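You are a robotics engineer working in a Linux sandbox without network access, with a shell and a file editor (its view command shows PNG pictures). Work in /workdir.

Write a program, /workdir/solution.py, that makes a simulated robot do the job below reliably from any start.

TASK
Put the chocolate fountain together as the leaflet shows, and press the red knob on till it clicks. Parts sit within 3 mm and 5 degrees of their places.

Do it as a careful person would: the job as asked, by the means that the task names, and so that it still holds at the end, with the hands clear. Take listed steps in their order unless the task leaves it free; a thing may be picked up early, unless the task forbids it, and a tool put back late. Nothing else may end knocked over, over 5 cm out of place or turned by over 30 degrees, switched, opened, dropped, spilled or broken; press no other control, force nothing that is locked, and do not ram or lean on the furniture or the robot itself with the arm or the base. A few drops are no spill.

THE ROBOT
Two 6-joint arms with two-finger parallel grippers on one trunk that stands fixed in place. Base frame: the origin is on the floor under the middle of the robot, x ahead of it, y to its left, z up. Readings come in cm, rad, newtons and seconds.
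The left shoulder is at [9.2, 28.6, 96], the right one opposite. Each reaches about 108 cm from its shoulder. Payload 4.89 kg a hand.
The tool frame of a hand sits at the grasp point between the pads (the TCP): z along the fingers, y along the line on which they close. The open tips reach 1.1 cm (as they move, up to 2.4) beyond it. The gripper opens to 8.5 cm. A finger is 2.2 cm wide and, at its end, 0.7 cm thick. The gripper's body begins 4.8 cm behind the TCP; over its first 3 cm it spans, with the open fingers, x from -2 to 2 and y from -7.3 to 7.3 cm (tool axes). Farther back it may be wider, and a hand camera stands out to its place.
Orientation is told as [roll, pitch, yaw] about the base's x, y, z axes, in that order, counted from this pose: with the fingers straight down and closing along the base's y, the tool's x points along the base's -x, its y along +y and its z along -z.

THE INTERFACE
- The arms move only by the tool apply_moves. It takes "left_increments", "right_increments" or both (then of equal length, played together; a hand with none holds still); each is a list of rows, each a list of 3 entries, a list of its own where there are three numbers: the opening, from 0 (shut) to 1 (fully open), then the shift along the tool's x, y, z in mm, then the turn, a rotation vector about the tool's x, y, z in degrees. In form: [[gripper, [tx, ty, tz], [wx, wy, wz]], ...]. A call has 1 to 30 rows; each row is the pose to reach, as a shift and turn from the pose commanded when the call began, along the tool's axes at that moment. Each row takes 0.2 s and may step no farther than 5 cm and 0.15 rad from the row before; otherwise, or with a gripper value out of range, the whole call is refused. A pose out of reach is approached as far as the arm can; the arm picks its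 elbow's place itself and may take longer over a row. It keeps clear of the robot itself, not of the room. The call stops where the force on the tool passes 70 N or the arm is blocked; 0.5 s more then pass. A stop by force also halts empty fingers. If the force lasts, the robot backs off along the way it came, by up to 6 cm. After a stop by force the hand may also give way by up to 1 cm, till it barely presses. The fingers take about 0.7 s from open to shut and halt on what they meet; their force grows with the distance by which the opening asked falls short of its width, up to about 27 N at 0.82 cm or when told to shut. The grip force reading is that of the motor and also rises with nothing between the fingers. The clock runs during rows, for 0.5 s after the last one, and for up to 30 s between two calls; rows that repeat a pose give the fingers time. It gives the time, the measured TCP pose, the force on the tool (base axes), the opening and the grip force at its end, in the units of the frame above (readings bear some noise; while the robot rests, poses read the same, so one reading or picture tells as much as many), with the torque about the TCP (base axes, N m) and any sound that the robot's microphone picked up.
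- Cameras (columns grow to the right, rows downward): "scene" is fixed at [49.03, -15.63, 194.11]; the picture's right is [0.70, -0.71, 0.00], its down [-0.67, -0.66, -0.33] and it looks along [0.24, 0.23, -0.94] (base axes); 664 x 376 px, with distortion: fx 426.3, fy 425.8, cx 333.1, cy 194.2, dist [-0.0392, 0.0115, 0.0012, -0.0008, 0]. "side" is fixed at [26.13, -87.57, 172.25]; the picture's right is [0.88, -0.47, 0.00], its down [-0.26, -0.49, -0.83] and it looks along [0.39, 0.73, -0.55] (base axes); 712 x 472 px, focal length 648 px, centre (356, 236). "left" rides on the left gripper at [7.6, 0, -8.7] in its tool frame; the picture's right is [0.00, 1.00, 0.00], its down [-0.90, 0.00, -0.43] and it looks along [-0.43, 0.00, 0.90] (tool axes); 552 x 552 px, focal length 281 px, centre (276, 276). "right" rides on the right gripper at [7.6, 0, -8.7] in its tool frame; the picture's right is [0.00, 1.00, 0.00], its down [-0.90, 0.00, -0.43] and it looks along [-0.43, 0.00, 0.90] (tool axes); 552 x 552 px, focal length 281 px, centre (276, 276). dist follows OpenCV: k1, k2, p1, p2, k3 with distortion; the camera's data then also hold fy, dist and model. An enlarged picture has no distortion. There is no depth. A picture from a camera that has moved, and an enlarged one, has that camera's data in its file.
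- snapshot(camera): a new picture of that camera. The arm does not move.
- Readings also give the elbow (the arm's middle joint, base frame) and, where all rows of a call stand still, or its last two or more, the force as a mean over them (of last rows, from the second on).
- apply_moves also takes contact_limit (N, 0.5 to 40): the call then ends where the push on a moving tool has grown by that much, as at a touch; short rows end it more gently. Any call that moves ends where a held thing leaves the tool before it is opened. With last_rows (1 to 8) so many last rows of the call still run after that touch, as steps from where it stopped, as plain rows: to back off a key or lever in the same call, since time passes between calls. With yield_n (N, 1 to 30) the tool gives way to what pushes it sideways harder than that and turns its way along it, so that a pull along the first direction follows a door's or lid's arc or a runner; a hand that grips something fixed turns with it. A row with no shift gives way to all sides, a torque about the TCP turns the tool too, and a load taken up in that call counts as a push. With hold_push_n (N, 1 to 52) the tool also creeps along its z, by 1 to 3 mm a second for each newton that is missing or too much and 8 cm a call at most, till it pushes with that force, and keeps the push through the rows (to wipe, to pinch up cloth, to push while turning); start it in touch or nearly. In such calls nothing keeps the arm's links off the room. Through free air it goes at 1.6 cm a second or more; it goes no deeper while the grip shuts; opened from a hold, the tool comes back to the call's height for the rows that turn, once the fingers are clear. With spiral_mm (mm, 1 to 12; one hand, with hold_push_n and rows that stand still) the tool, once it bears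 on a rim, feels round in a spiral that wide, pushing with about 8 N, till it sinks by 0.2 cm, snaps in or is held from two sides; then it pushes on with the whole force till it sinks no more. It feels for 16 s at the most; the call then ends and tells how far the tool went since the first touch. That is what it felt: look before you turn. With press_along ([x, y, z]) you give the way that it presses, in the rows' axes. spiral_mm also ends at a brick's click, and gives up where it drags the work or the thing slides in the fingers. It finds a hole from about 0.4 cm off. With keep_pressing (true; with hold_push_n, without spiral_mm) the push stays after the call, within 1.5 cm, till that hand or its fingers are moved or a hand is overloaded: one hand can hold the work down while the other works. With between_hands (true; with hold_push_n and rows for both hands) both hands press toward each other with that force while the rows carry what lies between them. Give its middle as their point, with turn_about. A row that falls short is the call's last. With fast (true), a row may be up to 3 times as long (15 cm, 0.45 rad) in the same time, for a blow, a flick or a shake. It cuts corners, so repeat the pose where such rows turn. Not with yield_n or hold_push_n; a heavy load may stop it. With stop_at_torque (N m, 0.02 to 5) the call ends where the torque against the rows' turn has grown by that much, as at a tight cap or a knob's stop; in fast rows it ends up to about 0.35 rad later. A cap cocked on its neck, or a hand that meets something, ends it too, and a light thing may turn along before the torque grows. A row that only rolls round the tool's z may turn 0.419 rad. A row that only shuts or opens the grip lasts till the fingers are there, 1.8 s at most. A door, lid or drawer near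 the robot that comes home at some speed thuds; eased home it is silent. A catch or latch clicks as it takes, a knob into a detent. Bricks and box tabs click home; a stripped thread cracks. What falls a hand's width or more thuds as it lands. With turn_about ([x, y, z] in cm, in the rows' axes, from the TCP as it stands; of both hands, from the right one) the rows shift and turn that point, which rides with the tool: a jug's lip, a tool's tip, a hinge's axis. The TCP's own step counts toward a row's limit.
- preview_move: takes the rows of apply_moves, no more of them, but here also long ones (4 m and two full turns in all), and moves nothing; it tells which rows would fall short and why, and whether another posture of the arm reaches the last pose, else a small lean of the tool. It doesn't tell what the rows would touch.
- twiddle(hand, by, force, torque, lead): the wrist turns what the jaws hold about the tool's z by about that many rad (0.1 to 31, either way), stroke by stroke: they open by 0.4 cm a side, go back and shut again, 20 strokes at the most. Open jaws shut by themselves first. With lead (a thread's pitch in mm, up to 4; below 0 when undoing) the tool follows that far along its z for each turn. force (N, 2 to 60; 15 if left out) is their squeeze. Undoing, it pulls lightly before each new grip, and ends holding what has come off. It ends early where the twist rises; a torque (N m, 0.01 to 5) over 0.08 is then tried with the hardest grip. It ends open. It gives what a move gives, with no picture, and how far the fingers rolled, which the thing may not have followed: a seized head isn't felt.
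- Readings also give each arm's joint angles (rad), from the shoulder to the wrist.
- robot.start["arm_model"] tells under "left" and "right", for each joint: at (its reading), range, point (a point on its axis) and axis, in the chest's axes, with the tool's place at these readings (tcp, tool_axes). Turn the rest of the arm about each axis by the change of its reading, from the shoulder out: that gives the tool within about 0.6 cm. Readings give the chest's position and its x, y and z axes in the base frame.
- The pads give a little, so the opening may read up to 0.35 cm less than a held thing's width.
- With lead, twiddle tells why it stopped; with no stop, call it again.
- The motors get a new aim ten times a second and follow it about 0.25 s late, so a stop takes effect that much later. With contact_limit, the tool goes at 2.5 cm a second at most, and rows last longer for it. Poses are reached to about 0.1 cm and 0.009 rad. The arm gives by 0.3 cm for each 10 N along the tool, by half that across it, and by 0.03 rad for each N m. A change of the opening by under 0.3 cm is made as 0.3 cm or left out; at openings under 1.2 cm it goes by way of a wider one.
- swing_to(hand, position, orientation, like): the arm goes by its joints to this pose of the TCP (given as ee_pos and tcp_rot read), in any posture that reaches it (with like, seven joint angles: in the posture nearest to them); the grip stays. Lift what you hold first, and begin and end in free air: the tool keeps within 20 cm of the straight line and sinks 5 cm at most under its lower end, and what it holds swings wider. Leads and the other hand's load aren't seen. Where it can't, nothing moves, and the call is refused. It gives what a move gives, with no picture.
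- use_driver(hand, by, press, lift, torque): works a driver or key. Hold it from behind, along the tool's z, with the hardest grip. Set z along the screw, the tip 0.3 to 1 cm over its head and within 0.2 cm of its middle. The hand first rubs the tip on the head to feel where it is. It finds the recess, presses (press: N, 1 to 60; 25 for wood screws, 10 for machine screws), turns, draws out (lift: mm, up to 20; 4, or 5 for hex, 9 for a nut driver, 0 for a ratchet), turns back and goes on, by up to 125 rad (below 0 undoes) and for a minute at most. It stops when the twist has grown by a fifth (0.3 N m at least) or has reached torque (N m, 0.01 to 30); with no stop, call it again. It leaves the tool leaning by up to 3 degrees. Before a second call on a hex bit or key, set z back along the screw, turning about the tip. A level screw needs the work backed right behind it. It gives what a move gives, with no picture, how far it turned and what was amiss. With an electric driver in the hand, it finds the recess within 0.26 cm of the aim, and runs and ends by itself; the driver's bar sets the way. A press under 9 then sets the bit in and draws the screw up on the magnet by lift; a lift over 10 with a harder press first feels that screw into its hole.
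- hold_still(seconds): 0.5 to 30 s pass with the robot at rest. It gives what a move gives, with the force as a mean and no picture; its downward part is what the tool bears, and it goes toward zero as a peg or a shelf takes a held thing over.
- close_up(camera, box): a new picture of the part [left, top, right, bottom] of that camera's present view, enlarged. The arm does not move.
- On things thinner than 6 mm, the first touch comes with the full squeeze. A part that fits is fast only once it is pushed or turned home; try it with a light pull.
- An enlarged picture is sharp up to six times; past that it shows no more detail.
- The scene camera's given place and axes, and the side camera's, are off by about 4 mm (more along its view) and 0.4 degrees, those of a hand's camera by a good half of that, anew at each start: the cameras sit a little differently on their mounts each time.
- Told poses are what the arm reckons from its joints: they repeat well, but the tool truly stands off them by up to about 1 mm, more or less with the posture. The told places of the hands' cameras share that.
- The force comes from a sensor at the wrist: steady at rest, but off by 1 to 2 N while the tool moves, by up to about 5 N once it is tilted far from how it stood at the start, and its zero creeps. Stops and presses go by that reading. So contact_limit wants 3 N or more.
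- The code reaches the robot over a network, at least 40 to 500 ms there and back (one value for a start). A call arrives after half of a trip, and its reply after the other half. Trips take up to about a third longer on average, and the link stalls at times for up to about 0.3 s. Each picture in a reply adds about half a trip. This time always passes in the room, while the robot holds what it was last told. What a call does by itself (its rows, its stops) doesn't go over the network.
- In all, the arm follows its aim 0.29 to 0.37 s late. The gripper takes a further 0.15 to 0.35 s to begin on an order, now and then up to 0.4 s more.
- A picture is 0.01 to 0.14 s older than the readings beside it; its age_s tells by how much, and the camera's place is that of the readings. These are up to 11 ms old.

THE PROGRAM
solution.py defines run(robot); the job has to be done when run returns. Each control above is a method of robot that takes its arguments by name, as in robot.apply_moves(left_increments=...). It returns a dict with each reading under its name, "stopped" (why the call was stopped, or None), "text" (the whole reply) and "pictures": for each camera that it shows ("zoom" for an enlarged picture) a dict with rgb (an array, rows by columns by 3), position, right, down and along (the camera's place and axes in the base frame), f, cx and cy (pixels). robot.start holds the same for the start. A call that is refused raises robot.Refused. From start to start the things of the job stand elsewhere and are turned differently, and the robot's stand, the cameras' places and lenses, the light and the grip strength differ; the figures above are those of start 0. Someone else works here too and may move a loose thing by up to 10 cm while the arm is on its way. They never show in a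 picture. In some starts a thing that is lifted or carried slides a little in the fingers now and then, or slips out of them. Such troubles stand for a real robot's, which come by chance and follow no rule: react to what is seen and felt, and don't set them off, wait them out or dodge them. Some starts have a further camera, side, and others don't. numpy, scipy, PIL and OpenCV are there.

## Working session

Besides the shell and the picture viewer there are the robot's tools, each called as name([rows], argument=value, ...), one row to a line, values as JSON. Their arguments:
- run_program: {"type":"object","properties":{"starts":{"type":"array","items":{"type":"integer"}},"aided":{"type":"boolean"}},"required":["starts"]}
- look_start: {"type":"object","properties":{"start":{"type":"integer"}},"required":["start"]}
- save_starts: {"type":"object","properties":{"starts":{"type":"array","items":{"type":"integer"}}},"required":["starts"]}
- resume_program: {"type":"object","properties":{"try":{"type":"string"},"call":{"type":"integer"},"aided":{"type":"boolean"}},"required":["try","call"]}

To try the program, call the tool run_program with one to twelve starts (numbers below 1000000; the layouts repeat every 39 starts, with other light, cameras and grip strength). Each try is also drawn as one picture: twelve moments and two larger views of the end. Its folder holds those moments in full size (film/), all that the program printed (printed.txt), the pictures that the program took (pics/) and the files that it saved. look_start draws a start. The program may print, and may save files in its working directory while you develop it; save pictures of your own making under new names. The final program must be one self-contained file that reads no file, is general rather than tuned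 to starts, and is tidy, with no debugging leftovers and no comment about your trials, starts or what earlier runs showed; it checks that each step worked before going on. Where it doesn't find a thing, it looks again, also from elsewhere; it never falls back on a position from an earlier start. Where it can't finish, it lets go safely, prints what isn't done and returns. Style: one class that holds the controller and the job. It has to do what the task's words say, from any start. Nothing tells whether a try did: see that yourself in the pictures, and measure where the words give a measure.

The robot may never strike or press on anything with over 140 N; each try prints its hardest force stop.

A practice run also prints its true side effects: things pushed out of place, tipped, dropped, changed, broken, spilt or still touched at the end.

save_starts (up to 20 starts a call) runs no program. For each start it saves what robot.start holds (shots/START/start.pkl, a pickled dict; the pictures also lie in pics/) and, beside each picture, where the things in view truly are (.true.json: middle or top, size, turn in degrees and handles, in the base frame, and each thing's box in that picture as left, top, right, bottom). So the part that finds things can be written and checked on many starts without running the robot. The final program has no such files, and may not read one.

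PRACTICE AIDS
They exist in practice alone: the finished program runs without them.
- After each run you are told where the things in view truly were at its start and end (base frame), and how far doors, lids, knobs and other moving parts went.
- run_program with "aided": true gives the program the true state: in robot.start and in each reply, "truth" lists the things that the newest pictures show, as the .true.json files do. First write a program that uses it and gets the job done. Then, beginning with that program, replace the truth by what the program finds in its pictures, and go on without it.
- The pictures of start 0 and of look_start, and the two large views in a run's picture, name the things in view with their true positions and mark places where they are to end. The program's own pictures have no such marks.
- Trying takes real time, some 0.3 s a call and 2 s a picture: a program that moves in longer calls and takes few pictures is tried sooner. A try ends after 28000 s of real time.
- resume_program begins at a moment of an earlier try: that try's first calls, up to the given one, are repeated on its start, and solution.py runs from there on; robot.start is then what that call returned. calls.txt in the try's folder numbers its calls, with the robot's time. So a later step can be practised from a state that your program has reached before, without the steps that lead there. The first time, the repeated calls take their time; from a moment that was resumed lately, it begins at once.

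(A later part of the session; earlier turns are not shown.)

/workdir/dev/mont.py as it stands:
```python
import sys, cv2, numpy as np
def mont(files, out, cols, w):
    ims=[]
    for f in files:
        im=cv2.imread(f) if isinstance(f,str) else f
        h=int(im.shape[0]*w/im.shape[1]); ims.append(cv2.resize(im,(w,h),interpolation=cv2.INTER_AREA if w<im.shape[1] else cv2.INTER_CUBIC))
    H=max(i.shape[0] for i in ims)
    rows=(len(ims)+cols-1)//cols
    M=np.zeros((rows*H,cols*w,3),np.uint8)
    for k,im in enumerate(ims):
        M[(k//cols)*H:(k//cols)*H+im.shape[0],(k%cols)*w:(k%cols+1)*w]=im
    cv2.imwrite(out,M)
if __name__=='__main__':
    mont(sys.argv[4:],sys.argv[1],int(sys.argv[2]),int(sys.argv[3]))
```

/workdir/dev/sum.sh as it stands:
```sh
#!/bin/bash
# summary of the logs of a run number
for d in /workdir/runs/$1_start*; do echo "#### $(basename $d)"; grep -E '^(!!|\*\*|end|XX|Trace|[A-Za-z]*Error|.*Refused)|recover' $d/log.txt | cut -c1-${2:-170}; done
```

run_program(starts=[14,3,4,5,7,12,0], aided=true)

```text
start 14: the program ran to its end; ended at 1422 s after 382 calls; force stops 0; side effects: none; picture: runs/016_start14/film.png
truly, at the start (base frame, cm): fountain base middle [70.2, 8.0, 95.7], turned -90.0 degrees; chocolate basin middle [72.1, 35.5, 92.8], turned 4.0 degrees; white auger middle [82.0, 21.5, 99.2], turned -90.0 degrees; fountain tower middle [67.7, 23.0, 97.9], turned -91.0 degrees; large tier middle [77.5, -27.3, 92.9], turned -176.0 degrees; medium tier middle [61.8, -8.4, 92.9], turned 62.0 degrees; small tier middle [80.5, -8.0, 92.9], turned -90.0 degrees; crown cup middle [55.9, -21.4, 92.1], turned 38.0 degrees; red auger knob middle [55.9, 33.1, 91.0], turned -94.0 degrees; pastry board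 middle [72.5, 8.0, 91.7], turned -90.0 degrees
truly, at the end (base frame, cm): fountain base middle [70.2, 8.0, 95.7], turned -90.0 degrees; chocolate basin middle [70.5, 8.0, 98.0], turned 123.0 degrees; white auger middle [70.5, 8.0, 105.4], turned -60.0 degrees; fountain tower middle [70.5, 8.0, 103.5], turned -122.0 degrees; large tier middle [70.5, 8.0, 101.3], turned 152.0 degrees; medium tier middle [70.6, 8.0, 104.3], turned 0.0 degrees; small tier middle [70.6, 8.1, 107.1], turned -77.0 degrees; crown cup middle [70.6, 8.0, 110.4], turned -57.0 degrees; red auger knob middle [63.4, -18.8, 92.4], turned -94.0 degrees
truly, parts that move: kitchen scale tare button slides from 0 (shut) to 2 (open) mm: -0 at the start, -0 to -0 on the way, -0 at the end; top baking drawer slides from 0 (shut) to 380 (open) mm: 0 at the start, 0 to 0 on the way, 0 at the end; hob power key slides from 0 (shut) to 2 (open) mm: -0 at the start, -0 to -0 on the way, -0 at the end; hob plus key slides from 0 (shut) to 2 (open) mm: -0 at the start, -0 to -0 on the way, -0 at the end; second baking drawer slides from 0 (shut) to 380 (open) mm: 0 at the start, 0 to 0 on the way, 0 at the end; dial turns from 0 (shut) to 355 (open) degrees: 0 at the start, 0 to 0 on the way, 0 at the end

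start 3: the program ran to its end; ended at 670 s after 222 calls; force stops 0; side effects: none; picture: runs/016_start3/film.png
truly, at the start (base frame, cm): fountain base middle [62.7, 1.6, 95.7], turned -82.0 degrees; chocolate basin middle [70.6, 28.4, 92.8], turned -90.0 degrees; white auger middle [76.6, 14.9, 99.2], turned -90.0 degrees; fountain tower middle [62.0, 14.2, 97.9], turned -90.0 degrees; large tier middle [68.0, -35.8, 92.9], turned 151.0 degrees; medium tier middle [59.6, -13.6, 92.9], turned -90.0 degrees; small tier middle [71.1, -12.7, 92.9], turned 17.0 degrees; crown cup middle [50.5, -27.9, 92.2], turned -83.0 degrees; red auger knob middle [54.2, 29.0, 92.4], turned -95.0 degrees; pastry board middle [67.1, 1.4, 91.7], turned -90.0 degrees
truly, at the end (base frame, cm): fountain base middle [62.7, 1.6, 95.7], turned -82.0 degrees; chocolate basin middle [63.0, 1.6, 98.0], turned -26.0 degrees; white auger middle [63.0, 1.6, 105.4], turned -60.0 degrees; fountain tower middle [63.0, 1.6, 103.5], turned -15.0 degrees; large tier middle [63.0, 1.6, 101.3], turned 166.0 degrees; medium tier middle [63.0, 1.6, 104.3], turned -92.0 degrees; small tier middle [63.0, 1.6, 107.1], turned 32.0 degrees; crown cup middle [63.0, 1.6, 110.4], turned -141.0 degrees; red auger knob middle [63.0, 1.6, 113.3], turned -72.0 degrees
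truly, parts that move: kitchen scale tare button slides from 0 (shut) to 2 (open) mm: -0 at the start, -0 to -0 on the way, -0 at the end; top baking drawer slides from 0 (shut) to 380 (open) mm: 0 at the start, 0 to 0 on the way, 0 at the end; hob power key slides from 0 (shut) to 2 (open) mm: -0 at the start, -0 to -0 on the way, -0 at the end; hob plus key slides from 0 (shut) to 2 (open) mm: -0 at the start, -0 to -0 on the way, -0 at the end; dial turns from 0 (shut) to 355 (open) degrees: 0 at the start, 0 to 0 on the way, 0 at the end; second baking drawer slides from 0 (shut) to 380 (open) mm: 0 at the start, 0 to 0 on the way, 0 at the end

start 4: the program ran to its end; ended at 523 s after 208 calls; force stops 0; side effects: none; picture: runs/016_start4/film.png
truly, at the start (base frame, cm): fountain base middle [60.6, -4.8, 95.7], turned -176.0 degrees; chocolate basin middle [71.0, 20.0, 92.8], turned -90.0 degrees; white auger middle [77.0, 6.5, 99.2], turned -90.0 degrees; fountain tower middle [60.5, 7.0, 97.9], turned -90.0 degrees; large tier middle [71.7, -37.8, 92.9], turned 106.0 degrees; medium tier middle [60.0, -22.0, 92.9], turned -90.0 degrees; small tier middle [77.5, -21.0, 92.9], turned -81.0 degrees; crown cup middle [59.1, -39.1, 92.6], turned -180.0 degrees; red auger knob middle [52.7, 19.7, 92.4], turned 146.0 degrees; pastry board middle [67.5, -7.0, 91.7], turned -90.0 degrees
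truly, at the end (base frame, cm): fountain base middle [60.6, -4.8, 95.7], turned -176.0 degrees; chocolate basin middle [60.6, -5.1, 98.0], turned -134.0 degrees; white auger middle [60.6, -5.1, 105.4], turned -45.0 degrees; fountain tower middle [60.6, -5.2, 103.5], turned -60.0 degrees; large tier middle [60.6, -5.2, 101.3], turned 61.0 degrees; medium tier middle [60.6, -5.2, 104.3], turned -165.0 degrees; small tier middle [60.6, -5.2, 107.1], turned -7.0 degrees; crown cup middle [60.6, -5.2, 110.4], turned 180.0 degrees; red auger knob middle [60.6, -5.1, 113.3], turned 25.0 degrees
truly, parts that move: kitchen scale tare button slides from 0 (shut) to 2 (open) mm: -0 at the start, -0 to -0 on the way, -0 at the end; top baking drawer slides from 0 (shut) to 380 (open) mm: 0 at the start, 0 to 0 on the way, 0 at the end; hob power key slides from 0 (shut) to 2 (open) mm: -0 at the start, -0 to -0 on the way, -0 at the end; hob plus key slides from 0 (shut) to 2 (open) mm: -0 at the start, -0 to -0 on the way, -0 at the end; dial turns from 0 (shut) to 355 (open) degrees: 0 at the start, 0 to 0 on the way, 0 at the end

start 5: the program ran to its end; ended at 507 s after 218 calls; force stops 0; side effects: none; picture: runs/016_start5/film.png
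truly, at the start (base frame, cm): fountain base middle [71.9, 9.2, 95.7], turned 17.0 degrees; chocolate basin middle [81.0, 35.0, 92.8], turned -90.0 degrees; white auger middle [87.0, 21.5, 99.2], turned -90.0 degrees; fountain tower middle [67.5, 29.5, 97.9], turned 136.0 degrees; large tier middle [83.5, -21.0, 92.9], turned -90.0 degrees; medium tier middle [70.0, -7.0, 92.9], turned -90.0 degrees; small tier middle [87.9, -0.9, 92.9], turned 22.0 degrees; crown cup middle [62.4, -18.2, 92.6], turned -123.0 degrees; red auger knob middle [63.4, 43.4, 92.4], turned -42.0 degrees
truly, at the end (base frame, cm): fountain base middle [71.9, 9.2, 95.7], turned 17.0 degrees; chocolate basin middle [71.8, 9.4, 98.0], turned -150.0 degrees; white auger middle [71.8, 9.5, 105.4], turned -75.0 degrees; fountain tower middle [71.8, 9.4, 103.5], turned 106.0 degrees; large tier middle [71.8, 9.4, 101.3], turned -60.0 degrees; medium tier middle [71.7, 9.4, 104.3], turned -135.0 degrees; small tier middle [71.8, 9.3, 107.1], turned 37.0 degrees; crown cup middle [71.8, 9.4, 110.4], turned -138.0 degrees; red auger knob middle [71.8, 9.5, 113.3], turned -162.0 degrees
truly, parts that move: kitchen scale tare button slides from 0 (shut) to 2 (open) mm: -0 at the start, -0 to -0 on the way, -0 at the end; top baking drawer slides from 0 (shut) to 380 (open) mm: 0 at the start, 0 to 0 on the way, 0 at the end; hob power key slides from 0 (shut) to 2 (open) mm: -0 at the start, -0 to -0 on the way, -0 at the end; hob plus key slides from 0 (shut) to 2 (open) mm: -0 at the start, -0 to -0 on the way, -0 at the end; dial turns from 0 (shut) to 355 (open) degrees: 0 at the start, 0 to 0 on the way, 0 at the end; second baking drawer slides from 0 (shut) to 380 (open) mm: 0 at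 the start, 0 to 0 on the way, 0 at the end

start 7: the program ran to its end; ended at 584 s after 235 calls; force stops 0; side effects: none; picture: runs/016_start7/film.png
truly, at the start (base frame, cm): fountain base middle [70.7, 6.7, 95.7], turned -177.0 degrees; chocolate basin middle [76.0, 25.0, 92.8], turned -90.0 degrees; white auger middle [82.0, 11.5, 99.2], turned -90.0 degrees; fountain tower middle [83.6, -1.6, 97.9], turned 130.0 degrees; large tier middle [75.5, -34.0, 92.9], turned -179.0 degrees; medium tier middle [61.6, -16.1, 92.9], turned 37.0 degrees; small tier middle [80.5, -18.0, 92.9], turned -90.0 degrees; crown cup middle [64.0, -34.4, 92.6], turned -111.0 degrees; red auger knob middle [62.2, 28.0, 92.4], turned -111.0 degrees; pastry board middle [72.5, -2.0, 91.7], turned -90.0 degrees
truly, at the end (base frame, cm): fountain base middle [70.7, 6.7, 95.7], turned -177.0 degrees; chocolate basin middle [70.7, 6.4, 98.0], turned -33.0 degrees; white auger middle [70.7, 6.4, 105.4], turned -104.0 degrees; fountain tower middle [70.7, 6.3, 103.5], turned -167.0 degrees; large tier middle [70.8, 6.2, 101.3], turned 152.0 degrees; medium tier middle [70.8, 6.3, 104.3], turned -6.0 degrees; small tier middle [70.8, 6.3, 107.1], turned -72.0 degrees; crown cup middle [70.8, 6.3, 110.4], turned -96.0 degrees; red auger knob middle [70.7, 6.4, 113.3], turned -141.0 degrees
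truly, parts that move: kitchen scale tare button slides from 0 (shut) to 2 (open) mm: -0 at the start, -0 to -0 on the way, -0 at the end; top baking drawer slides from 0 (shut) to 380 (open) mm: 0 at the start, 0 to 0 on the way, 0 at the end; hob power key slides from 0 (shut) to 2 (open) mm: -0 at the start, -0 to -0 on the way, -0 at the end; hob plus key slides from 0 (shut) to 2 (open) mm: -0 at the start, -0 to -0 on the way, -0 at the end; dial turns from 0 (shut) to 355 (open) degrees: 0 at the start, 0 to 0 on the way, 0 at the end; second baking drawer slides from 0 (shut) to 380 (open) mm: 0 at the start, 0 to 0 on the way, 0 at the end

start 12: the program ran to its end; ended at 870 s after 330 calls; force stops 0; side effects: none; picture: runs/016_start12/film.png
truly, at the start (base frame, cm): fountain base middle [67.2, 11.2, 95.7], turned 88.0 degrees; chocolate basin middle [71.0, 35.0, 92.8], turned -90.0 degrees; white auger middle [77.0, 21.5, 99.2], turned -90.0 degrees; fountain tower middle [58.1, 23.2, 97.9], turned -157.0 degrees; large tier middle [73.5, -21.0, 92.9], turned -90.0 degrees; medium tier middle [64.9, -6.4, 92.9], turned 85.0 degrees; small tier middle [78.3, -3.0, 92.9], turned 69.0 degrees; crown cup middle [55.7, -17.8, 92.6], turned -49.0 degrees; red auger knob middle [52.9, 37.6, 92.4], turned -13.0 degrees; pastry board middle [67.5, 8.0, 91.7], turned -90.0 degrees
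truly, at the end (base frame, cm): fountain base middle [67.2, 11.3, 95.7], turned 88.0 degrees; chocolate basin middle [66.9, 11.2, 98.0], turned 165.0 degrees; white auger middle [66.9, 11.3, 105.4], turned -97.0 degrees; fountain tower middle [66.9, 11.2, 103.5], turned -45.0 degrees; large tier middle [66.9, 11.2, 101.3], turned -60.0 degrees; medium tier middle [66.8, 11.2, 104.3], turned 24.0 degrees; small tier middle [66.9, 11.2, 107.1], turned 84.0 degrees; crown cup middle [66.9, 11.2, 110.4], turned -80.0 degrees; red auger knob middle [66.9, 11.3, 113.3], turned -118.0 degrees
truly, parts that move: kitchen scale tare button slides from 0 (shut) to 2 (open) mm: -0 at the start, -0 to -0 on the way, -0 at the end; top baking drawer slides from 0 (shut) to 380 (open) mm: 0 at the start, 0 to 0 on the way, 0 at the end; hob power key slides from 0 (shut) to 2 (open) mm: -0 at the start, -0 to -0 on the way, -0 at the end; hob plus key slides from 0 (shut) to 2 (open) mm: -0 at the start, -0 to -0 on the way, -0 at the end; second baking drawer slides from 0 (shut) to 380 (open) mm: 0 at the start, 0 to 0 on the way, 0 at the end; dial turns from 0 (shut) to 355 (open) degrees: 0 at the start, 0 to 0 on the way, 0 at the end

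start 0: the program ran to its end; ended at 1002 s after 263 calls; force stops 0; side effects: none; picture: runs/016_start0/film.png
truly, at the start (base frame, cm): fountain base middle [68.4, 14.1, 95.7], turned 80.0 degrees; chocolate basin middle [75.2, 43.8, 92.8], turned -2.0 degrees; white auger middle [82.0, 26.5, 99.2], turned -90.0 degrees; fountain tower middle [73.0, 27.7, 97.9], turned -140.0 degrees; large tier middle [74.7, -15.4, 92.9], turned 93.0 degrees; medium tier middle [60.0, -3.5, 92.9], turned 24.0 degrees; small tier middle [77.7, -1.5, 92.9], turned -14.0 degrees; crown cup middle [59.1, -20.4, 92.6], turned -13.0 degrees; red auger knob middle [63.4, 48.6, 92.4], turned -30.0 degrees
truly, at the end (base frame, cm): fountain base middle [68.4, 14.1, 95.7], turned 80.0 degrees; chocolate basin middle [68.1, 14.1, 98.0], turned -112.0 degrees; white auger middle [68.1, 14.1, 105.4], turned -75.0 degrees; fountain tower middle [68.1, 14.0, 103.5], turned -95.0 degrees; large tier middle [68.1, 14.0, 101.3], turned 48.0 degrees; medium tier middle [68.1, 14.0, 104.3], turned -36.0 degrees; small tier middle [60.1, 0.8, 92.9], turned -20.0 degrees; crown cup middle [59.1, -20.4, 92.6], turned -13.0 degrees; red auger knob middle [63.4, 48.6, 92.4], turned -30.0 degrees
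truly, parts that move: kitchen scale tare button slides from 0 (shut) to 2 (open) mm: -0 at the start, -0 to -0 on the way, -0 at the end; top baking drawer slides from 0 (shut) to 380 (open) mm: 0 at the start, 0 to 0 on the way, 0 at the end; hob minus key slides from 0 (shut) to 2 (open) mm: -0 at the start, -0 to -0 on the way, -0 at the end; back right ring key slides from 0 (shut) to 2 (open) mm: -0 at the start, -0 to -0 on the way, -0 at the end; second baking drawer slides from 0 (shut) to 380 (open) mm: 0 at the start, 0 to 0 on the way, 0 at the end; dial turns from 0 (shut) to 355 (open) degrees: 0 at the start, 0 to 0 on the way, 0 at the end
```

```bash
cd /workdir; sed -i 's/|recover//' dev/sum.sh; dev/sum.sh 016 175 | grep -v "^XX text"
```

```text
#### 016_start0
!! [143] Setback in follow: the small tier slipped out of the fingers 
!! [154] Setback in approach: there is no way to grip the small tier 
!! [162] Setback in approach: there is no way to grip the small tier 
!! [186] Setback in approach: there is no way to grip the small tier 
!! [211] Setback in approach: there is no way to grip the small tier 
!! [236] Setback in approach: there is no way to grip the small tier 
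!! [261] Setback in approach: there is no way to grip the small tier 
end 6 False 263 t 1001.7 cpu 634 MB 316
#### 016_start12
** [19] truth moved basin [71.0, 35.0, 92.8] 0 -> [64.1, 37.9, 92.8] 0
!! [20] Setback in examine: the basin isn't where it was 
XX basin 6.2 0.15 stopped [ 0.09 -0.03 -0.37] [-1.5, -1.9, -2.8]
XX basin 6.2 0.3 stopped [ 0.21  0.04 -0.09] [-1.7, -1.3, -0.6]
XX spiral [ 0.11  0.02 -0.87] [0.1, -0.6, 0.0]
XX auger 8.6 0.15 passed [-0.05  0.07 -0.57] [-1.2, 1.1, -0.6]
XX auger 8.6 0.3 passed [-0.03  0.1  -0.62] [-1.6, -0.6, -0.8]
XX tower 18.3 0.15 passed [ 0.14  0.02 -0.54] [-0.7, 1.3, -1.2]
XX tower 18.3 0.3 passed [ 0.21  0.3  -0.52] [-0.3, 0.9, -1.7]
XX tower 7.75 0.15 passed [ 0.07  0.04 -0.58] [-0.5, 1.4, -1.7]
XX tower 7.75 0.3 stopped [ 0.21  0.19 -0.06] [-1.8, -0.5, -0.2]
XX spiral [ 0.31  0.12 -2.08] [-0.5, 0.6, -0.4]
XX large tier 11.35 0.15 passed [ 0.1   0.07 -0.54] [-0.4, -0.2, 0.5]
XX large tier 11.35 0.3 stopped [ 0.18  0.14 -0.08] [-0.7, -0.1, 2.0]
XX spiral [ 0.15  0.02 -3.1 ] [-1.0, -0.4, 1.9]
XX medium tier 14.2 0.15 passed [ 0.15  0.08 -0.58] [-1.4, -0.1, 0.9]
XX medium tier 14.2 0.3 passed [ 0.24  0.23 -0.35] [-0.1, 0.1, 4.9]
XX small tier 17.15 0.15 passed [ 0.13  0.11 -0.49] [-0.9, 0.3, 0.8]
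XX small tier 17.15 0.3 passed [ 0.22  0.16 -0.55] [-0.6, -0.5, 0.2]
XX crown cup 18.55 0.15 passed [ 0.11  0.07 -0.48] [0.9, -0.1, 0.5]
XX crown cup 18.55 0.3 passed [ 0.19  0.2  -0.51] [0.1, -0.3, 3.5]
XX knob 21.8 0.15 passed [ 0.15  0.03 -0.59] [0.6, 0.2, 0.4]
XX knob 21.8 0.3 stopped [ 0.15  0.2  -0.03] [0.0, 0.9, 0.8]
XX spiral [ 0.17  0.27 -0.04] [0.6, -0.4, 9.4]
end 9 True 330 t 870.3 cpu 170 MB 316
#### 016_start14
** [15] truth moved basin [72.1, 35.5, 92.8] 0 -> [65.7, 38.0, 92.8] 0
!! [20] Setback in calibrate: the basin isn't where it was 
!! [211] Setback in examine: the knob isn't where it was 
!! [253] Setback in enter: the knob catches on an edge 
!! [282] Setback in enter: the knob catches on an edge 
!! [305] Setback in examine: the knob isn't where it was 
!! [330] Setback in approach: there is no way to grip the knob 
!! [355] Setback in approach: there is no way to grip the knob 
!! [380] Setback in approach: there is no way to grip the knob 
end 8 False 382 t 1422.5 cpu 784 MB 323
#### 016_start3
!! [24] Setback in follow: the basin slipped out of the fingers 
end 9 True 222 t 669.4 cpu 201 MB 325
#### 016_start4
end 9 True 208 t 522.9 cpu 90 MB 275
#### 016_start5
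end 9 True 218 t 507.4 cpu 123 MB 275
#### 016_start7
!! [22] Setback in follow: the basin slipped out of the fingers 
** [31] truth moved basin [76.0, 25.1, 92.8] 0 -> [79.1, 25.5, 92.8] 0
end 9 True 235 t 583.7 cpu 149 MB 317
```

```bash
cd /workdir && awk '/take small tier/{f=1} f' runs/016_start0/log.txt | cut -c1-190 | head -24; echo ....; awk '/take knob/{f=1} f' runs/016_start14/log.txt | cut -c1-170 | head -90
```

```text
== [136] t324 take small tier
  ways 32 [(7.7, 'right', -120, 50, 0.0), (7.6, 'right', -105, 50, 0.0)]
  examine(1) #41 small tier m0.97 s1.00 foot [77.63 -1.46 91.34] lean 0.2 err [-0.06  0.04 -0.06] ttilt 0
   [139] right n15 d71.5 pos [77.25 -2.18 95.41] F [0.8 0.1 1.7] gap 6.41  
  examine(1) #42 small tier m0.95 s0.98 foot [77.66 -1.45 91.38] lean 0.2 err [-0.04  0.05 -0.02] ttilt 0
  settle 0 [0.01 0.02 0.06] [3.23 0.53 2.13]
   [142] right n8 d35.2 pos [77.26 -2.16 98.94] F [0.7 0.9 0.5] gap 4.28  
== [142] t340 fit small tier right
   [143] right n11 d281.4 pos [ 60.62   4.69 118.82] F [0.3 1.1 0.7] gap 0.0 stopped in row 9 (right hand): the held thing left the tool; 
!! [143] Setback in follow: the small tier slipped out of the fingers 
Setback with the small tier: the small tier slipped out of the fingers
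== [143] t343 recover
  any_way(28) #43 small tier m0.70 s1.00 foot [59.96  0.95 94.42] lean 179.9 err [-0.14  0.15  0.02] ttilt 180
  any_way(28) #44 small tier m0.27 s0.84 foot [ 59.71 -19.2   90.5 ] lean 10.7 err [ -0.61 -20.17  -0.93] ttilt 180
  any_way(28) #45 small tier m0.26 s1.00 foot [55.87 44.69 92.02] lean 24.3 err [-4.85 43.94  0.49] ttilt 180
  any_way(28) #46 small tier m0.22 s1.00 foot [49.66 19.7  92.02] lean 29.5 err [-9.7  18.94  0.43] ttilt 180
  survey [72.31 12.9  91.4 ] bas [-0.3 -0.   0.1] cro [-0.2  0.2 -0. ] kno [ 0.  -0.1  0. ] sma [-0.1  0.2 -0.1] L180
== [154] t355 take small tier
  ways 0 []
!! [154] Setback in approach: there is no way to grip the small tier 
Setback with the small tier: there is no way to grip the small tier
== [154] t355 recover
  any_way(28) #47 small tier m0.69 s1.00 foot [59.99  1.   94.11] lean 179.8 err [-0.1   0.2  -0.29] ttilt 180
  any_way(28) #48 small tier m0.30 s0.91 foot [ 59.91 -21.6   91.42] lean 24.9 err [ -0.6  -21.92  -0.12] ttilt 180
....
== [208] t586 take knob
  ways 160 [(7.5, 'left', 60, -15, 0.25), (7.4, 'left', 45, -15, 0.25)]
  examine(1) #68 knob m0.06 s1.00 foot [65.21 35.56 90.61] lean 8.4 err [9.23 2.58 0.6 ] ttilt 86
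  any_way(16) #69 knob m0.06 s1.00 foot [64.05 38.76 92.65] lean 80.3 err [9.14 5.74 1.82] ttilt 86
!! [211] Setback in examine: the knob isn't where it was 
Setback with the knob: the knob isn't where it was
== [211] t600 recover
  any_way(28) #70 knob m0.35 s1.00 foot [55.62 32.88 92.08] lean 86.3 err [ 0.72 -0.26  1.15] ttilt 86
  any_way(28) #71 knob m0.46 s1.00 foot [51.23 19.33 92.42] lean 87.0 err [ -3.67 -13.77   1.48] ttilt 86
  any_way(16) #72 knob m0.55 s1.00 foot [50.4  20.36 91.44] lean 96.0 err [ -5.5  -13.74   0.34] ttilt 86
  any_way(28) #73 knob m0.40 s1.00 foot [58.96 45.44 92.98] lean 96.7 err [ 2.07 12.39  1.87] ttilt 86
  any_way(28) #74 knob m0.66 s1.00 foot [56.82 33.13 91.12] lean 85.1 err [-0.08  0.05  0.21] ttilt 86
  any_way(28) #75 knob m0.54 s1.00 foot [51.41 24.49 93.16] lean 108.8 err [-4.5  -7.67  1.84] ttilt 86
  any_way(28) #76 knob m0.37 s1.00 foot [57.14 46.03 90.56] lean 79.7 err [ 2.22 12.93 -0.27] ttilt 86
  any_way(28) #77 knob m0.31 s1.00 foot [84.99 46.01 91.62] lean 74.7 err [30.05 12.8   0.88] ttilt 86
  survey [72.37  8.04 91.4 ] bas [ 0.4 -0.1  0.2] kno [-0.1  0.1  0.2] L85
== [226] t664 take knob
  ways 40 [(6.6, 'right', 170, -60, 0.5), (6.1, 'right', 170, -52, 0.75)]
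  examine(1) #78 knob m0.78 s1.00 foot [56.93 33.06 91.03] lean 85.1 err [ 0.04 -0.02  0.12] ttilt 86
   [230] right n14 d69.0 pos [54.39 32.8  92.88] F [1.2 0.2 3.3] gap 4.03  
  examine(1) #79 knob m0.81 s1.00 foot [56.98 33.05 91.03] lean 86.2 err [ 0.09 -0.03  0.1 ] ttilt 86
  settle 1 [ 0.01 -0.   -0.15] [-1.31 -3.54 -1.25]
   [234] right n8 d38.7 pos [54.41 32.82 96.48] F [ 1.  -0.1 -0.2] gap 1.99  
== [234] t730 fit knob right
  check_grip(1) #80 knob m0.71 s0.93 foot [ 70.48   7.95 115.88] lean 1.2 err [-0.   -0.05  0.08] ttilt 1
  check_grip(25) #81 knob m0.72 s0.93 foot [ 70.48   7.95 115.88] lean 1.2 err [-0.   -0.05  0.08] ttilt 1
  check_fountain(1) #82 crown cup m0.81 s0.87 foot [ 70.61   7.86 109.24] lean 0.0 err [ 0.01 -0.04  0.04] ttilt 0
  check_pin(1) #83 auger's head m0.69 s0.93 foot [ 70.67   8.06 110.37] lean 0.2 
   [241] right n5 d20.2 pos [ 69.52   6.95 116.46] F [0.3 1.  0.7] gap 1.99  
  check_grip(1) #84 knob m0.71 s0.93 foot [ 70.78   8.15 113.73] lean 0.3 err [ 0.08 -0.05  0.03] ttilt 1
  check_grip(25) #85 knob m0.71 s0.93 foot [ 70.78   8.15 113.73] lean 0.3 err [ 0.08 -0.05  0.03] ttilt 1
  settle 0 [-0.02 -0.02 -0.04] [3.   4.34 0.17]
   [243] right n10 d9.9 pos [ 69.45   6.93 115.97] F [0.2 1.8 0.9] gap 1.99 stopped in row 10 (right hand): the force on the tool change 
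  settle 1 [-0.   -0.03 -0.05] [3.   4.34 0.17]
   [246] right n10 d10.0 pos [ 69.51   6.94 115.95] F [0.  1.1 1.3] gap 1.99 stopped in row 9 (right hand): the force on the tool changed 
   [247] right n3 d0.0 pos [ 69.42   7.15 115.96] F [1.2 0.3 7.2] gap 1.99  
  settle 2 [-0.02  0.01  0.02] [-4.06 -2.91  2.78]
   [251] right n10 d9.3 pos [ 69.46   6.89 115.96] F [0.5 1.8 2.2] gap 1.99 stopped in row 10 (right hand): the force on the tool change 
   [252] right n3 d0.0 pos [ 69.3    6.35 115.96] F [1.5 2.1 6.8] gap 1.99  
!! [253] Setback in enter: the knob catches on an edge 
Setback with the knob: the knob catches on an edge
== [253] t811 recover
   [255] right n5 d23.8 pos [ 69.31   6.37 118.55] F [ 0.5  1.8 -0.5] gap 1.99  
  survey [72.37  8.04 91.4 ] bas [0.6 0.1 0.1]
== [259] t820 fit knob right
  check_grip(1) #86 knob m0.78 s0.91 foot [ 70.76   8.05 115.99] lean 0.7 err [ 0.07 -0.04  0.09] ttilt 1
  check_fountain(1) #87 crown cup m0.80 s0.88 foot [ 70.62   7.98 109.25] lean 0.0 err [ 0.02 -0.02  0.05] ttilt 0
  check_pin(1) #88 auger's head m0.81 s0.93 foot [ 70.61   8.08 110.39] lean 0.2 
   [265] right n5 d20.4 pos [ 69.83   6.77 116.46] F [-0.4  2.2  0.7] gap 1.99  
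  check_grip(1) #89 knob m0.76 s0.89 foot [ 70.6    8.11 113.75] lean 0.8 err [-0.11 -0.3   0.05] ttilt 0
  settle 2 [-0.01 -0.    0.08] [-2.65 -1.03 -3.18]
   [269] right n9 d8.7 pos [ 69.94   6.94 115.93] F [-0.6  1.5  1.2] gap 1.99 stopped in row 9 (right hand): the force on the tool changed 
  settle 3 [-0.    0.04  0.06] [-4.08  2.54 -3.79]
   [274] right n9 d8.9 pos [ 69.93   6.86 115.93] F [-0.5  1.2  0.9] gap 1.99 stopped in row 9 (right hand): the force on the tool changed 
   [275] right n3 d0.0 pos [ 69.71   6.83 115.92] F [1.3 1.4 7.9] gap 1.99  
  settle 3 [-0.03  0.09  0.08] [3.84 0.28 0.71]
   [280] right n9 d8.7 pos [ 69.9    6.86 115.93] F [-0.1  1.   1.1] gap 1.99 stopped in row 9 (right hand): the force on the tool changed 
   [281] right n3 d0.0 pos [ 70.41   6.65 115.92] F [-0.2  1.7  8.5] gap 1.99  
!! [282] Setback in enter: the knob catches on an edge 
Setback with the knob: the knob catches on an edge
== [282] t893 recover
   [284] right n5 d23.7 pos [ 70.49   6.63 118.55] F [-0.3  1.3 -0.3] gap 1.99  
  set_down
   [287] right n27 d40.4 pos [ 61.7  -19.15  94.24] F [2.3 0.3 1. ] gap 1.99 stopped in row 21 (right hand): the force on the tool change 
  any_way(16) #90 knob m0.53 s1.00 foot [ 64.16 -18.65  92.77] lean 85.4 err [-0.23  0.18  0.45] ttilt 86
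  any_way(16) #91 knob m0.50 s1.00 foot [50.48 18.74 90.39] lean 84.7 err [-12.93  38.54  -1.92] ttilt 86
  any_way(28) #92 knob m0.40 s1.00 foot [59.12 45.77 91.72] lean 97.9 err [-5.27 64.64 -0.82] ttilt 86
  any_way(28) #93 knob m0.40 s1.00 foot [54.65 13.45 91.37] lean 93.3 err [-9.75 32.25 -1.09] ttilt 86
  any_way(28) #94 knob m0.45 s1.00 foot [51.4  24.43 93.1 ] lean 108.7 err [-12.01  44.18   0.38] ttilt 86
  any_way(16) #95 knob m0.56 s1.00 foot [50.53 29.13 91.39] lean 101.1 err [-12.88  48.91  -1.2 ] ttilt 86
  any_way(28) #96 knob m0.38 s1.00 foot [58.23 45.63 93.05] lean 100.1 err [-6.15 64.43  0.47] ttilt 86
  any_way(28) #97 knob m0.38 s1.00 foot [72.52 45.33 90.75] lean 80.4 err [ 9.12 65.12 -1.49] ttilt 86
  survey [72.37  8.04 91.4 ] bas [0.5 0.2 0.1] kno [-12.9  48.9  -1.2] L101
== [303] t962 take knob
  ways 8 [(5.9, 'left', 90, -70, 0.75), (5.4, 'left', 100, -82, 0.75)]
  examine(1) #98 knob m0.41 s1.00 foot [50.95 27.09 92.23] lean 102.5 err [-12.42  46.86  -0.39] ttilt 86
  any_way(16) #99 knob m0.38 s1.00 foot [50.85 27.75 91.  ] lean 83.5 err [-11.56  46.55  -1.29] ttilt 86
!! [305] Setback in examine: the knob isn't where it was 
Setback with the knob: the knob isn't where it was
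== [305] t1006 recover
  any_way(16) #100 knob m0.34 s1.00 foot [ 63.26 -18.66  91.69] lean 11.7 err [-0.12  0.35  0.26] ttilt 86
  any_way(28) #101 knob m0.47 s1.00 foot [51.29 19.44 91.42] lean 86.8 err [-11.11  38.24  -0.92] ttilt 86
  any_way(16) #102 knob m0.44 s1.00 foot [50.44 18.71 90.75] lean 84.2 err [-12.96  38.51  -1.55] ttilt 86
  any_way(28) #103 knob m0.40 s1.00 foot [59.01 45.49 92.49] lean 96.8 err [-5.38 64.34 -0.02] ttilt 86
  any_way(16) #104 knob m0.41 s1.00 foot [50.97 24.36 90.57] lean 86.0 err [-11.43  43.16  -1.76] ttilt 86
  any_way(16) #105 knob m0.50 s1.00 foot [50.52 29.17 91.73] lean 101.5 err [-12.89  48.95  -0.87] ttilt 86
  any_way(28) #106 knob m0.34 s1.00 foot [61.58 45.04 92.38] lean 80.6 err [-1.81 64.83  0.15] ttilt 86
  any_way(28) #107 knob m0.38 s1.00 foot [72.25 48.64 91.34] lean 99.5 err [ 8.85 66.46 -1.23] ttilt 86
  any_way(16) #108 knob m0.49 s0.36 foot [63.88  5.86 91.84] lean 77.0 err [ 1.4  24.97 -0.34] ttilt 86
  any_way(16) #109 knob m0.42 s1.00 foot [51.82 19.34 90.98] lean 86.6 err [-11.6   39.14  -1.36] ttilt 86
```

```bash
cd /workdir && for s in 3 7; do grep -B3 -A8 "slipped out of the fingers $" runs/016_start$s/log.txt | grep -v Setback | cut -c1-150 | head -12; done; sed -n '140,146p' runs/016_start0/calls.txt | cut -c1-200; grep -E "survey|knob" runs/016_start14/log.txt | head -12 | cut -c1-250;  python3 dev/mont.py /tmp/m.png 4 400 runs/016_start14/ov/{070,074,090,100,072,095,083,089}.jpg
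```

```text
   [23] left n7 d33.9 pos [70.67 28.4  97.35] F [-0.3 -0.2 -1.9] gap 5.59  
== [23] t99 fit basin left
   [24] left n27 d356.8 pos [ 70.58  28.43 113.21] F [0.  0.1 0. ] gap 3.65 stopped in row 7 (left hand): the held thing left the tool;  ['heard: thud
== [24] t102 recover
  any_way(4) #9 basin m0.94 s1.00 foot [70.53 28.41 91.27] lean 0.4 err [ 0.02  0.02 -0.11] ttilt 0
  any_way(20) #10 crown cup m0.94 s1.00 foot [ 51.13 -28.16  91.22] lean 31.8 err [-0.   -0.24  0.04] ttilt 32
  survey [66.87  1.27 91.4 ] bas [ 0.3 -0.  -0. ] aug [ 0.2 -0.   0. ] tow [-0.  0.  0.] lar [ 0.1 -0.3  0. ] med [-0.  -0.1  0. ] sma [ 0.  -0.1  0. 
== [33] t114 take basin
  ways 178 [(8.5, 'left', -120, 0, 0.0), (8.5, 'left', 105, 0, 0.0)]
  examine(1) #11 basin m0.93 s0.92 foot [70.47 28.38 91.49] lean 0.0 err [-0.03 -0.02  0.11] ttilt 0
  examine(1) #7 basin m0.89 s0.52 foot [75.98 24.92 91.51] lean 0.2 err [-0.02 -0.09  0.13] ttilt 0
  settle 0 [ 0.04 -0.03 -0.  ] [ 1.37  2.21 -2.8 ]
   [22] left n7 d33.9 pos [75.96 24.95 97.41] F [ 0.3 -0.2 -0.4] gap 4.52 stopped in row 7 (left hand): the held thing left the tool;  
== [22] t76 recover
  any_way(4) #8 basin m0.93 s1.00 foot [76.02 24.99 91.25] lean 0.1 err [ 0.02 -0.1  -0.13] ttilt 0
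  survey [72.16 -2.34 91.4 ] bas [-0.1 -0.4 -0. ] aug [-0.1 -0.1  0. ] tow [-0.2 -0.2  0. ] lar [-0.2 -0.2 -0. ] med [-0.2 -0.1 -0. ] sma [-0.2 -0.2  
== [30] t87 take basin
  ways 165 [(8.5, 'left', -135, 0, 0.0), (8.5, 'left', 135, 0, 0.0)]
** [31] truth moved basin [76.0, 25.1, 92.8] 0 -> [79.1, 25.5, 92.8] 0
  examine(1) #9 basin m0.74 s0.72 foot [79.   25.42 91.46] lean 0.8 err [-0.11 -0.06  0.08] ttilt 0
140 335.2 s close_up
141 337.9 s apply_moves
142 340.4 s apply_moves
143 343.4 s apply_moves
144 345.5 s hold_still
145 347.4 s apply_moves
146 349.6 s apply_moves
  any_way(28) #2 knob m0.38 s1.00 foot [55.02 33.59 92.13] lean 88.8 err [0.11 0.43 1.15] ttilt 86
  any_way(16) #3 knob m0.62 s0.75 foot [71.61 35.75 90.75] lean 7.5 err [15.79  2.75  0.74] ttilt 86
  any_way(16) #4 knob m0.61 s0.37 foot [63.66  8.97 90.88] lean 12.8 err [  7.64 -24.32   0.86] ttilt 86
  survey [71.75  8.75 91.4 ] bas [-0.2  0.6 -0. ] bas [-0.2  0.6 -0. ] aug [-0.4  0.4  0. ] tow [-0.3  0.5 -0. ] lar [-0.9  0.8 -0. ] med [-0.6  0.7 -0. ] sma [-0.7  0.6 -0. ] cro [-0.7  0.8 -0.3] L31 kno [15.8  2.8  0.7] L8
  any_way(28) #12 knob m0.34 s1.00 foot [55.8  32.67 91.99] lean 79.7 err [-0.16  0.56  1.16] ttilt 86
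  any_way(16) #13 knob m0.62 s0.77 foot [65.14 38.2  91.  ] lean 8.9 err [9.32 5.23 0.99] ttilt 86
  any_way(16) #14 knob m0.61 s0.39 foot [63.62  8.97 91.13] lean 12.8 err [  7.6  -24.32   1.11] ttilt 86
  survey [71.75  8.75 91.4 ] bas [-0.2  0.6 -0. ] aug [-0.4  0.4  0. ] tow [-0.4  0.5  0. ] lar [-0.9  0.8 -0. ] med [-0.6  0.7 -0. ] sma [-0.7  0.6 -0. ] bas [-0.2  0.7 -0.3] cro [-0.7  0.8 -0. ] L31 kno [9.3 5.2 1. ] L9
== [208] t586 take knob
  examine(1) #68 knob m0.06 s1.00 foot [65.21 35.56 90.61] lean 8.4 err [9.23 2.58 0.6 ] ttilt 86
  any_way(16) #69 knob m0.06 s1.00 foot [64.05 38.76 92.65] lean 80.3 err [9.14 5.74 1.82] ttilt 86
!! [211] Setback in examine: the knob isn't where it was 
```

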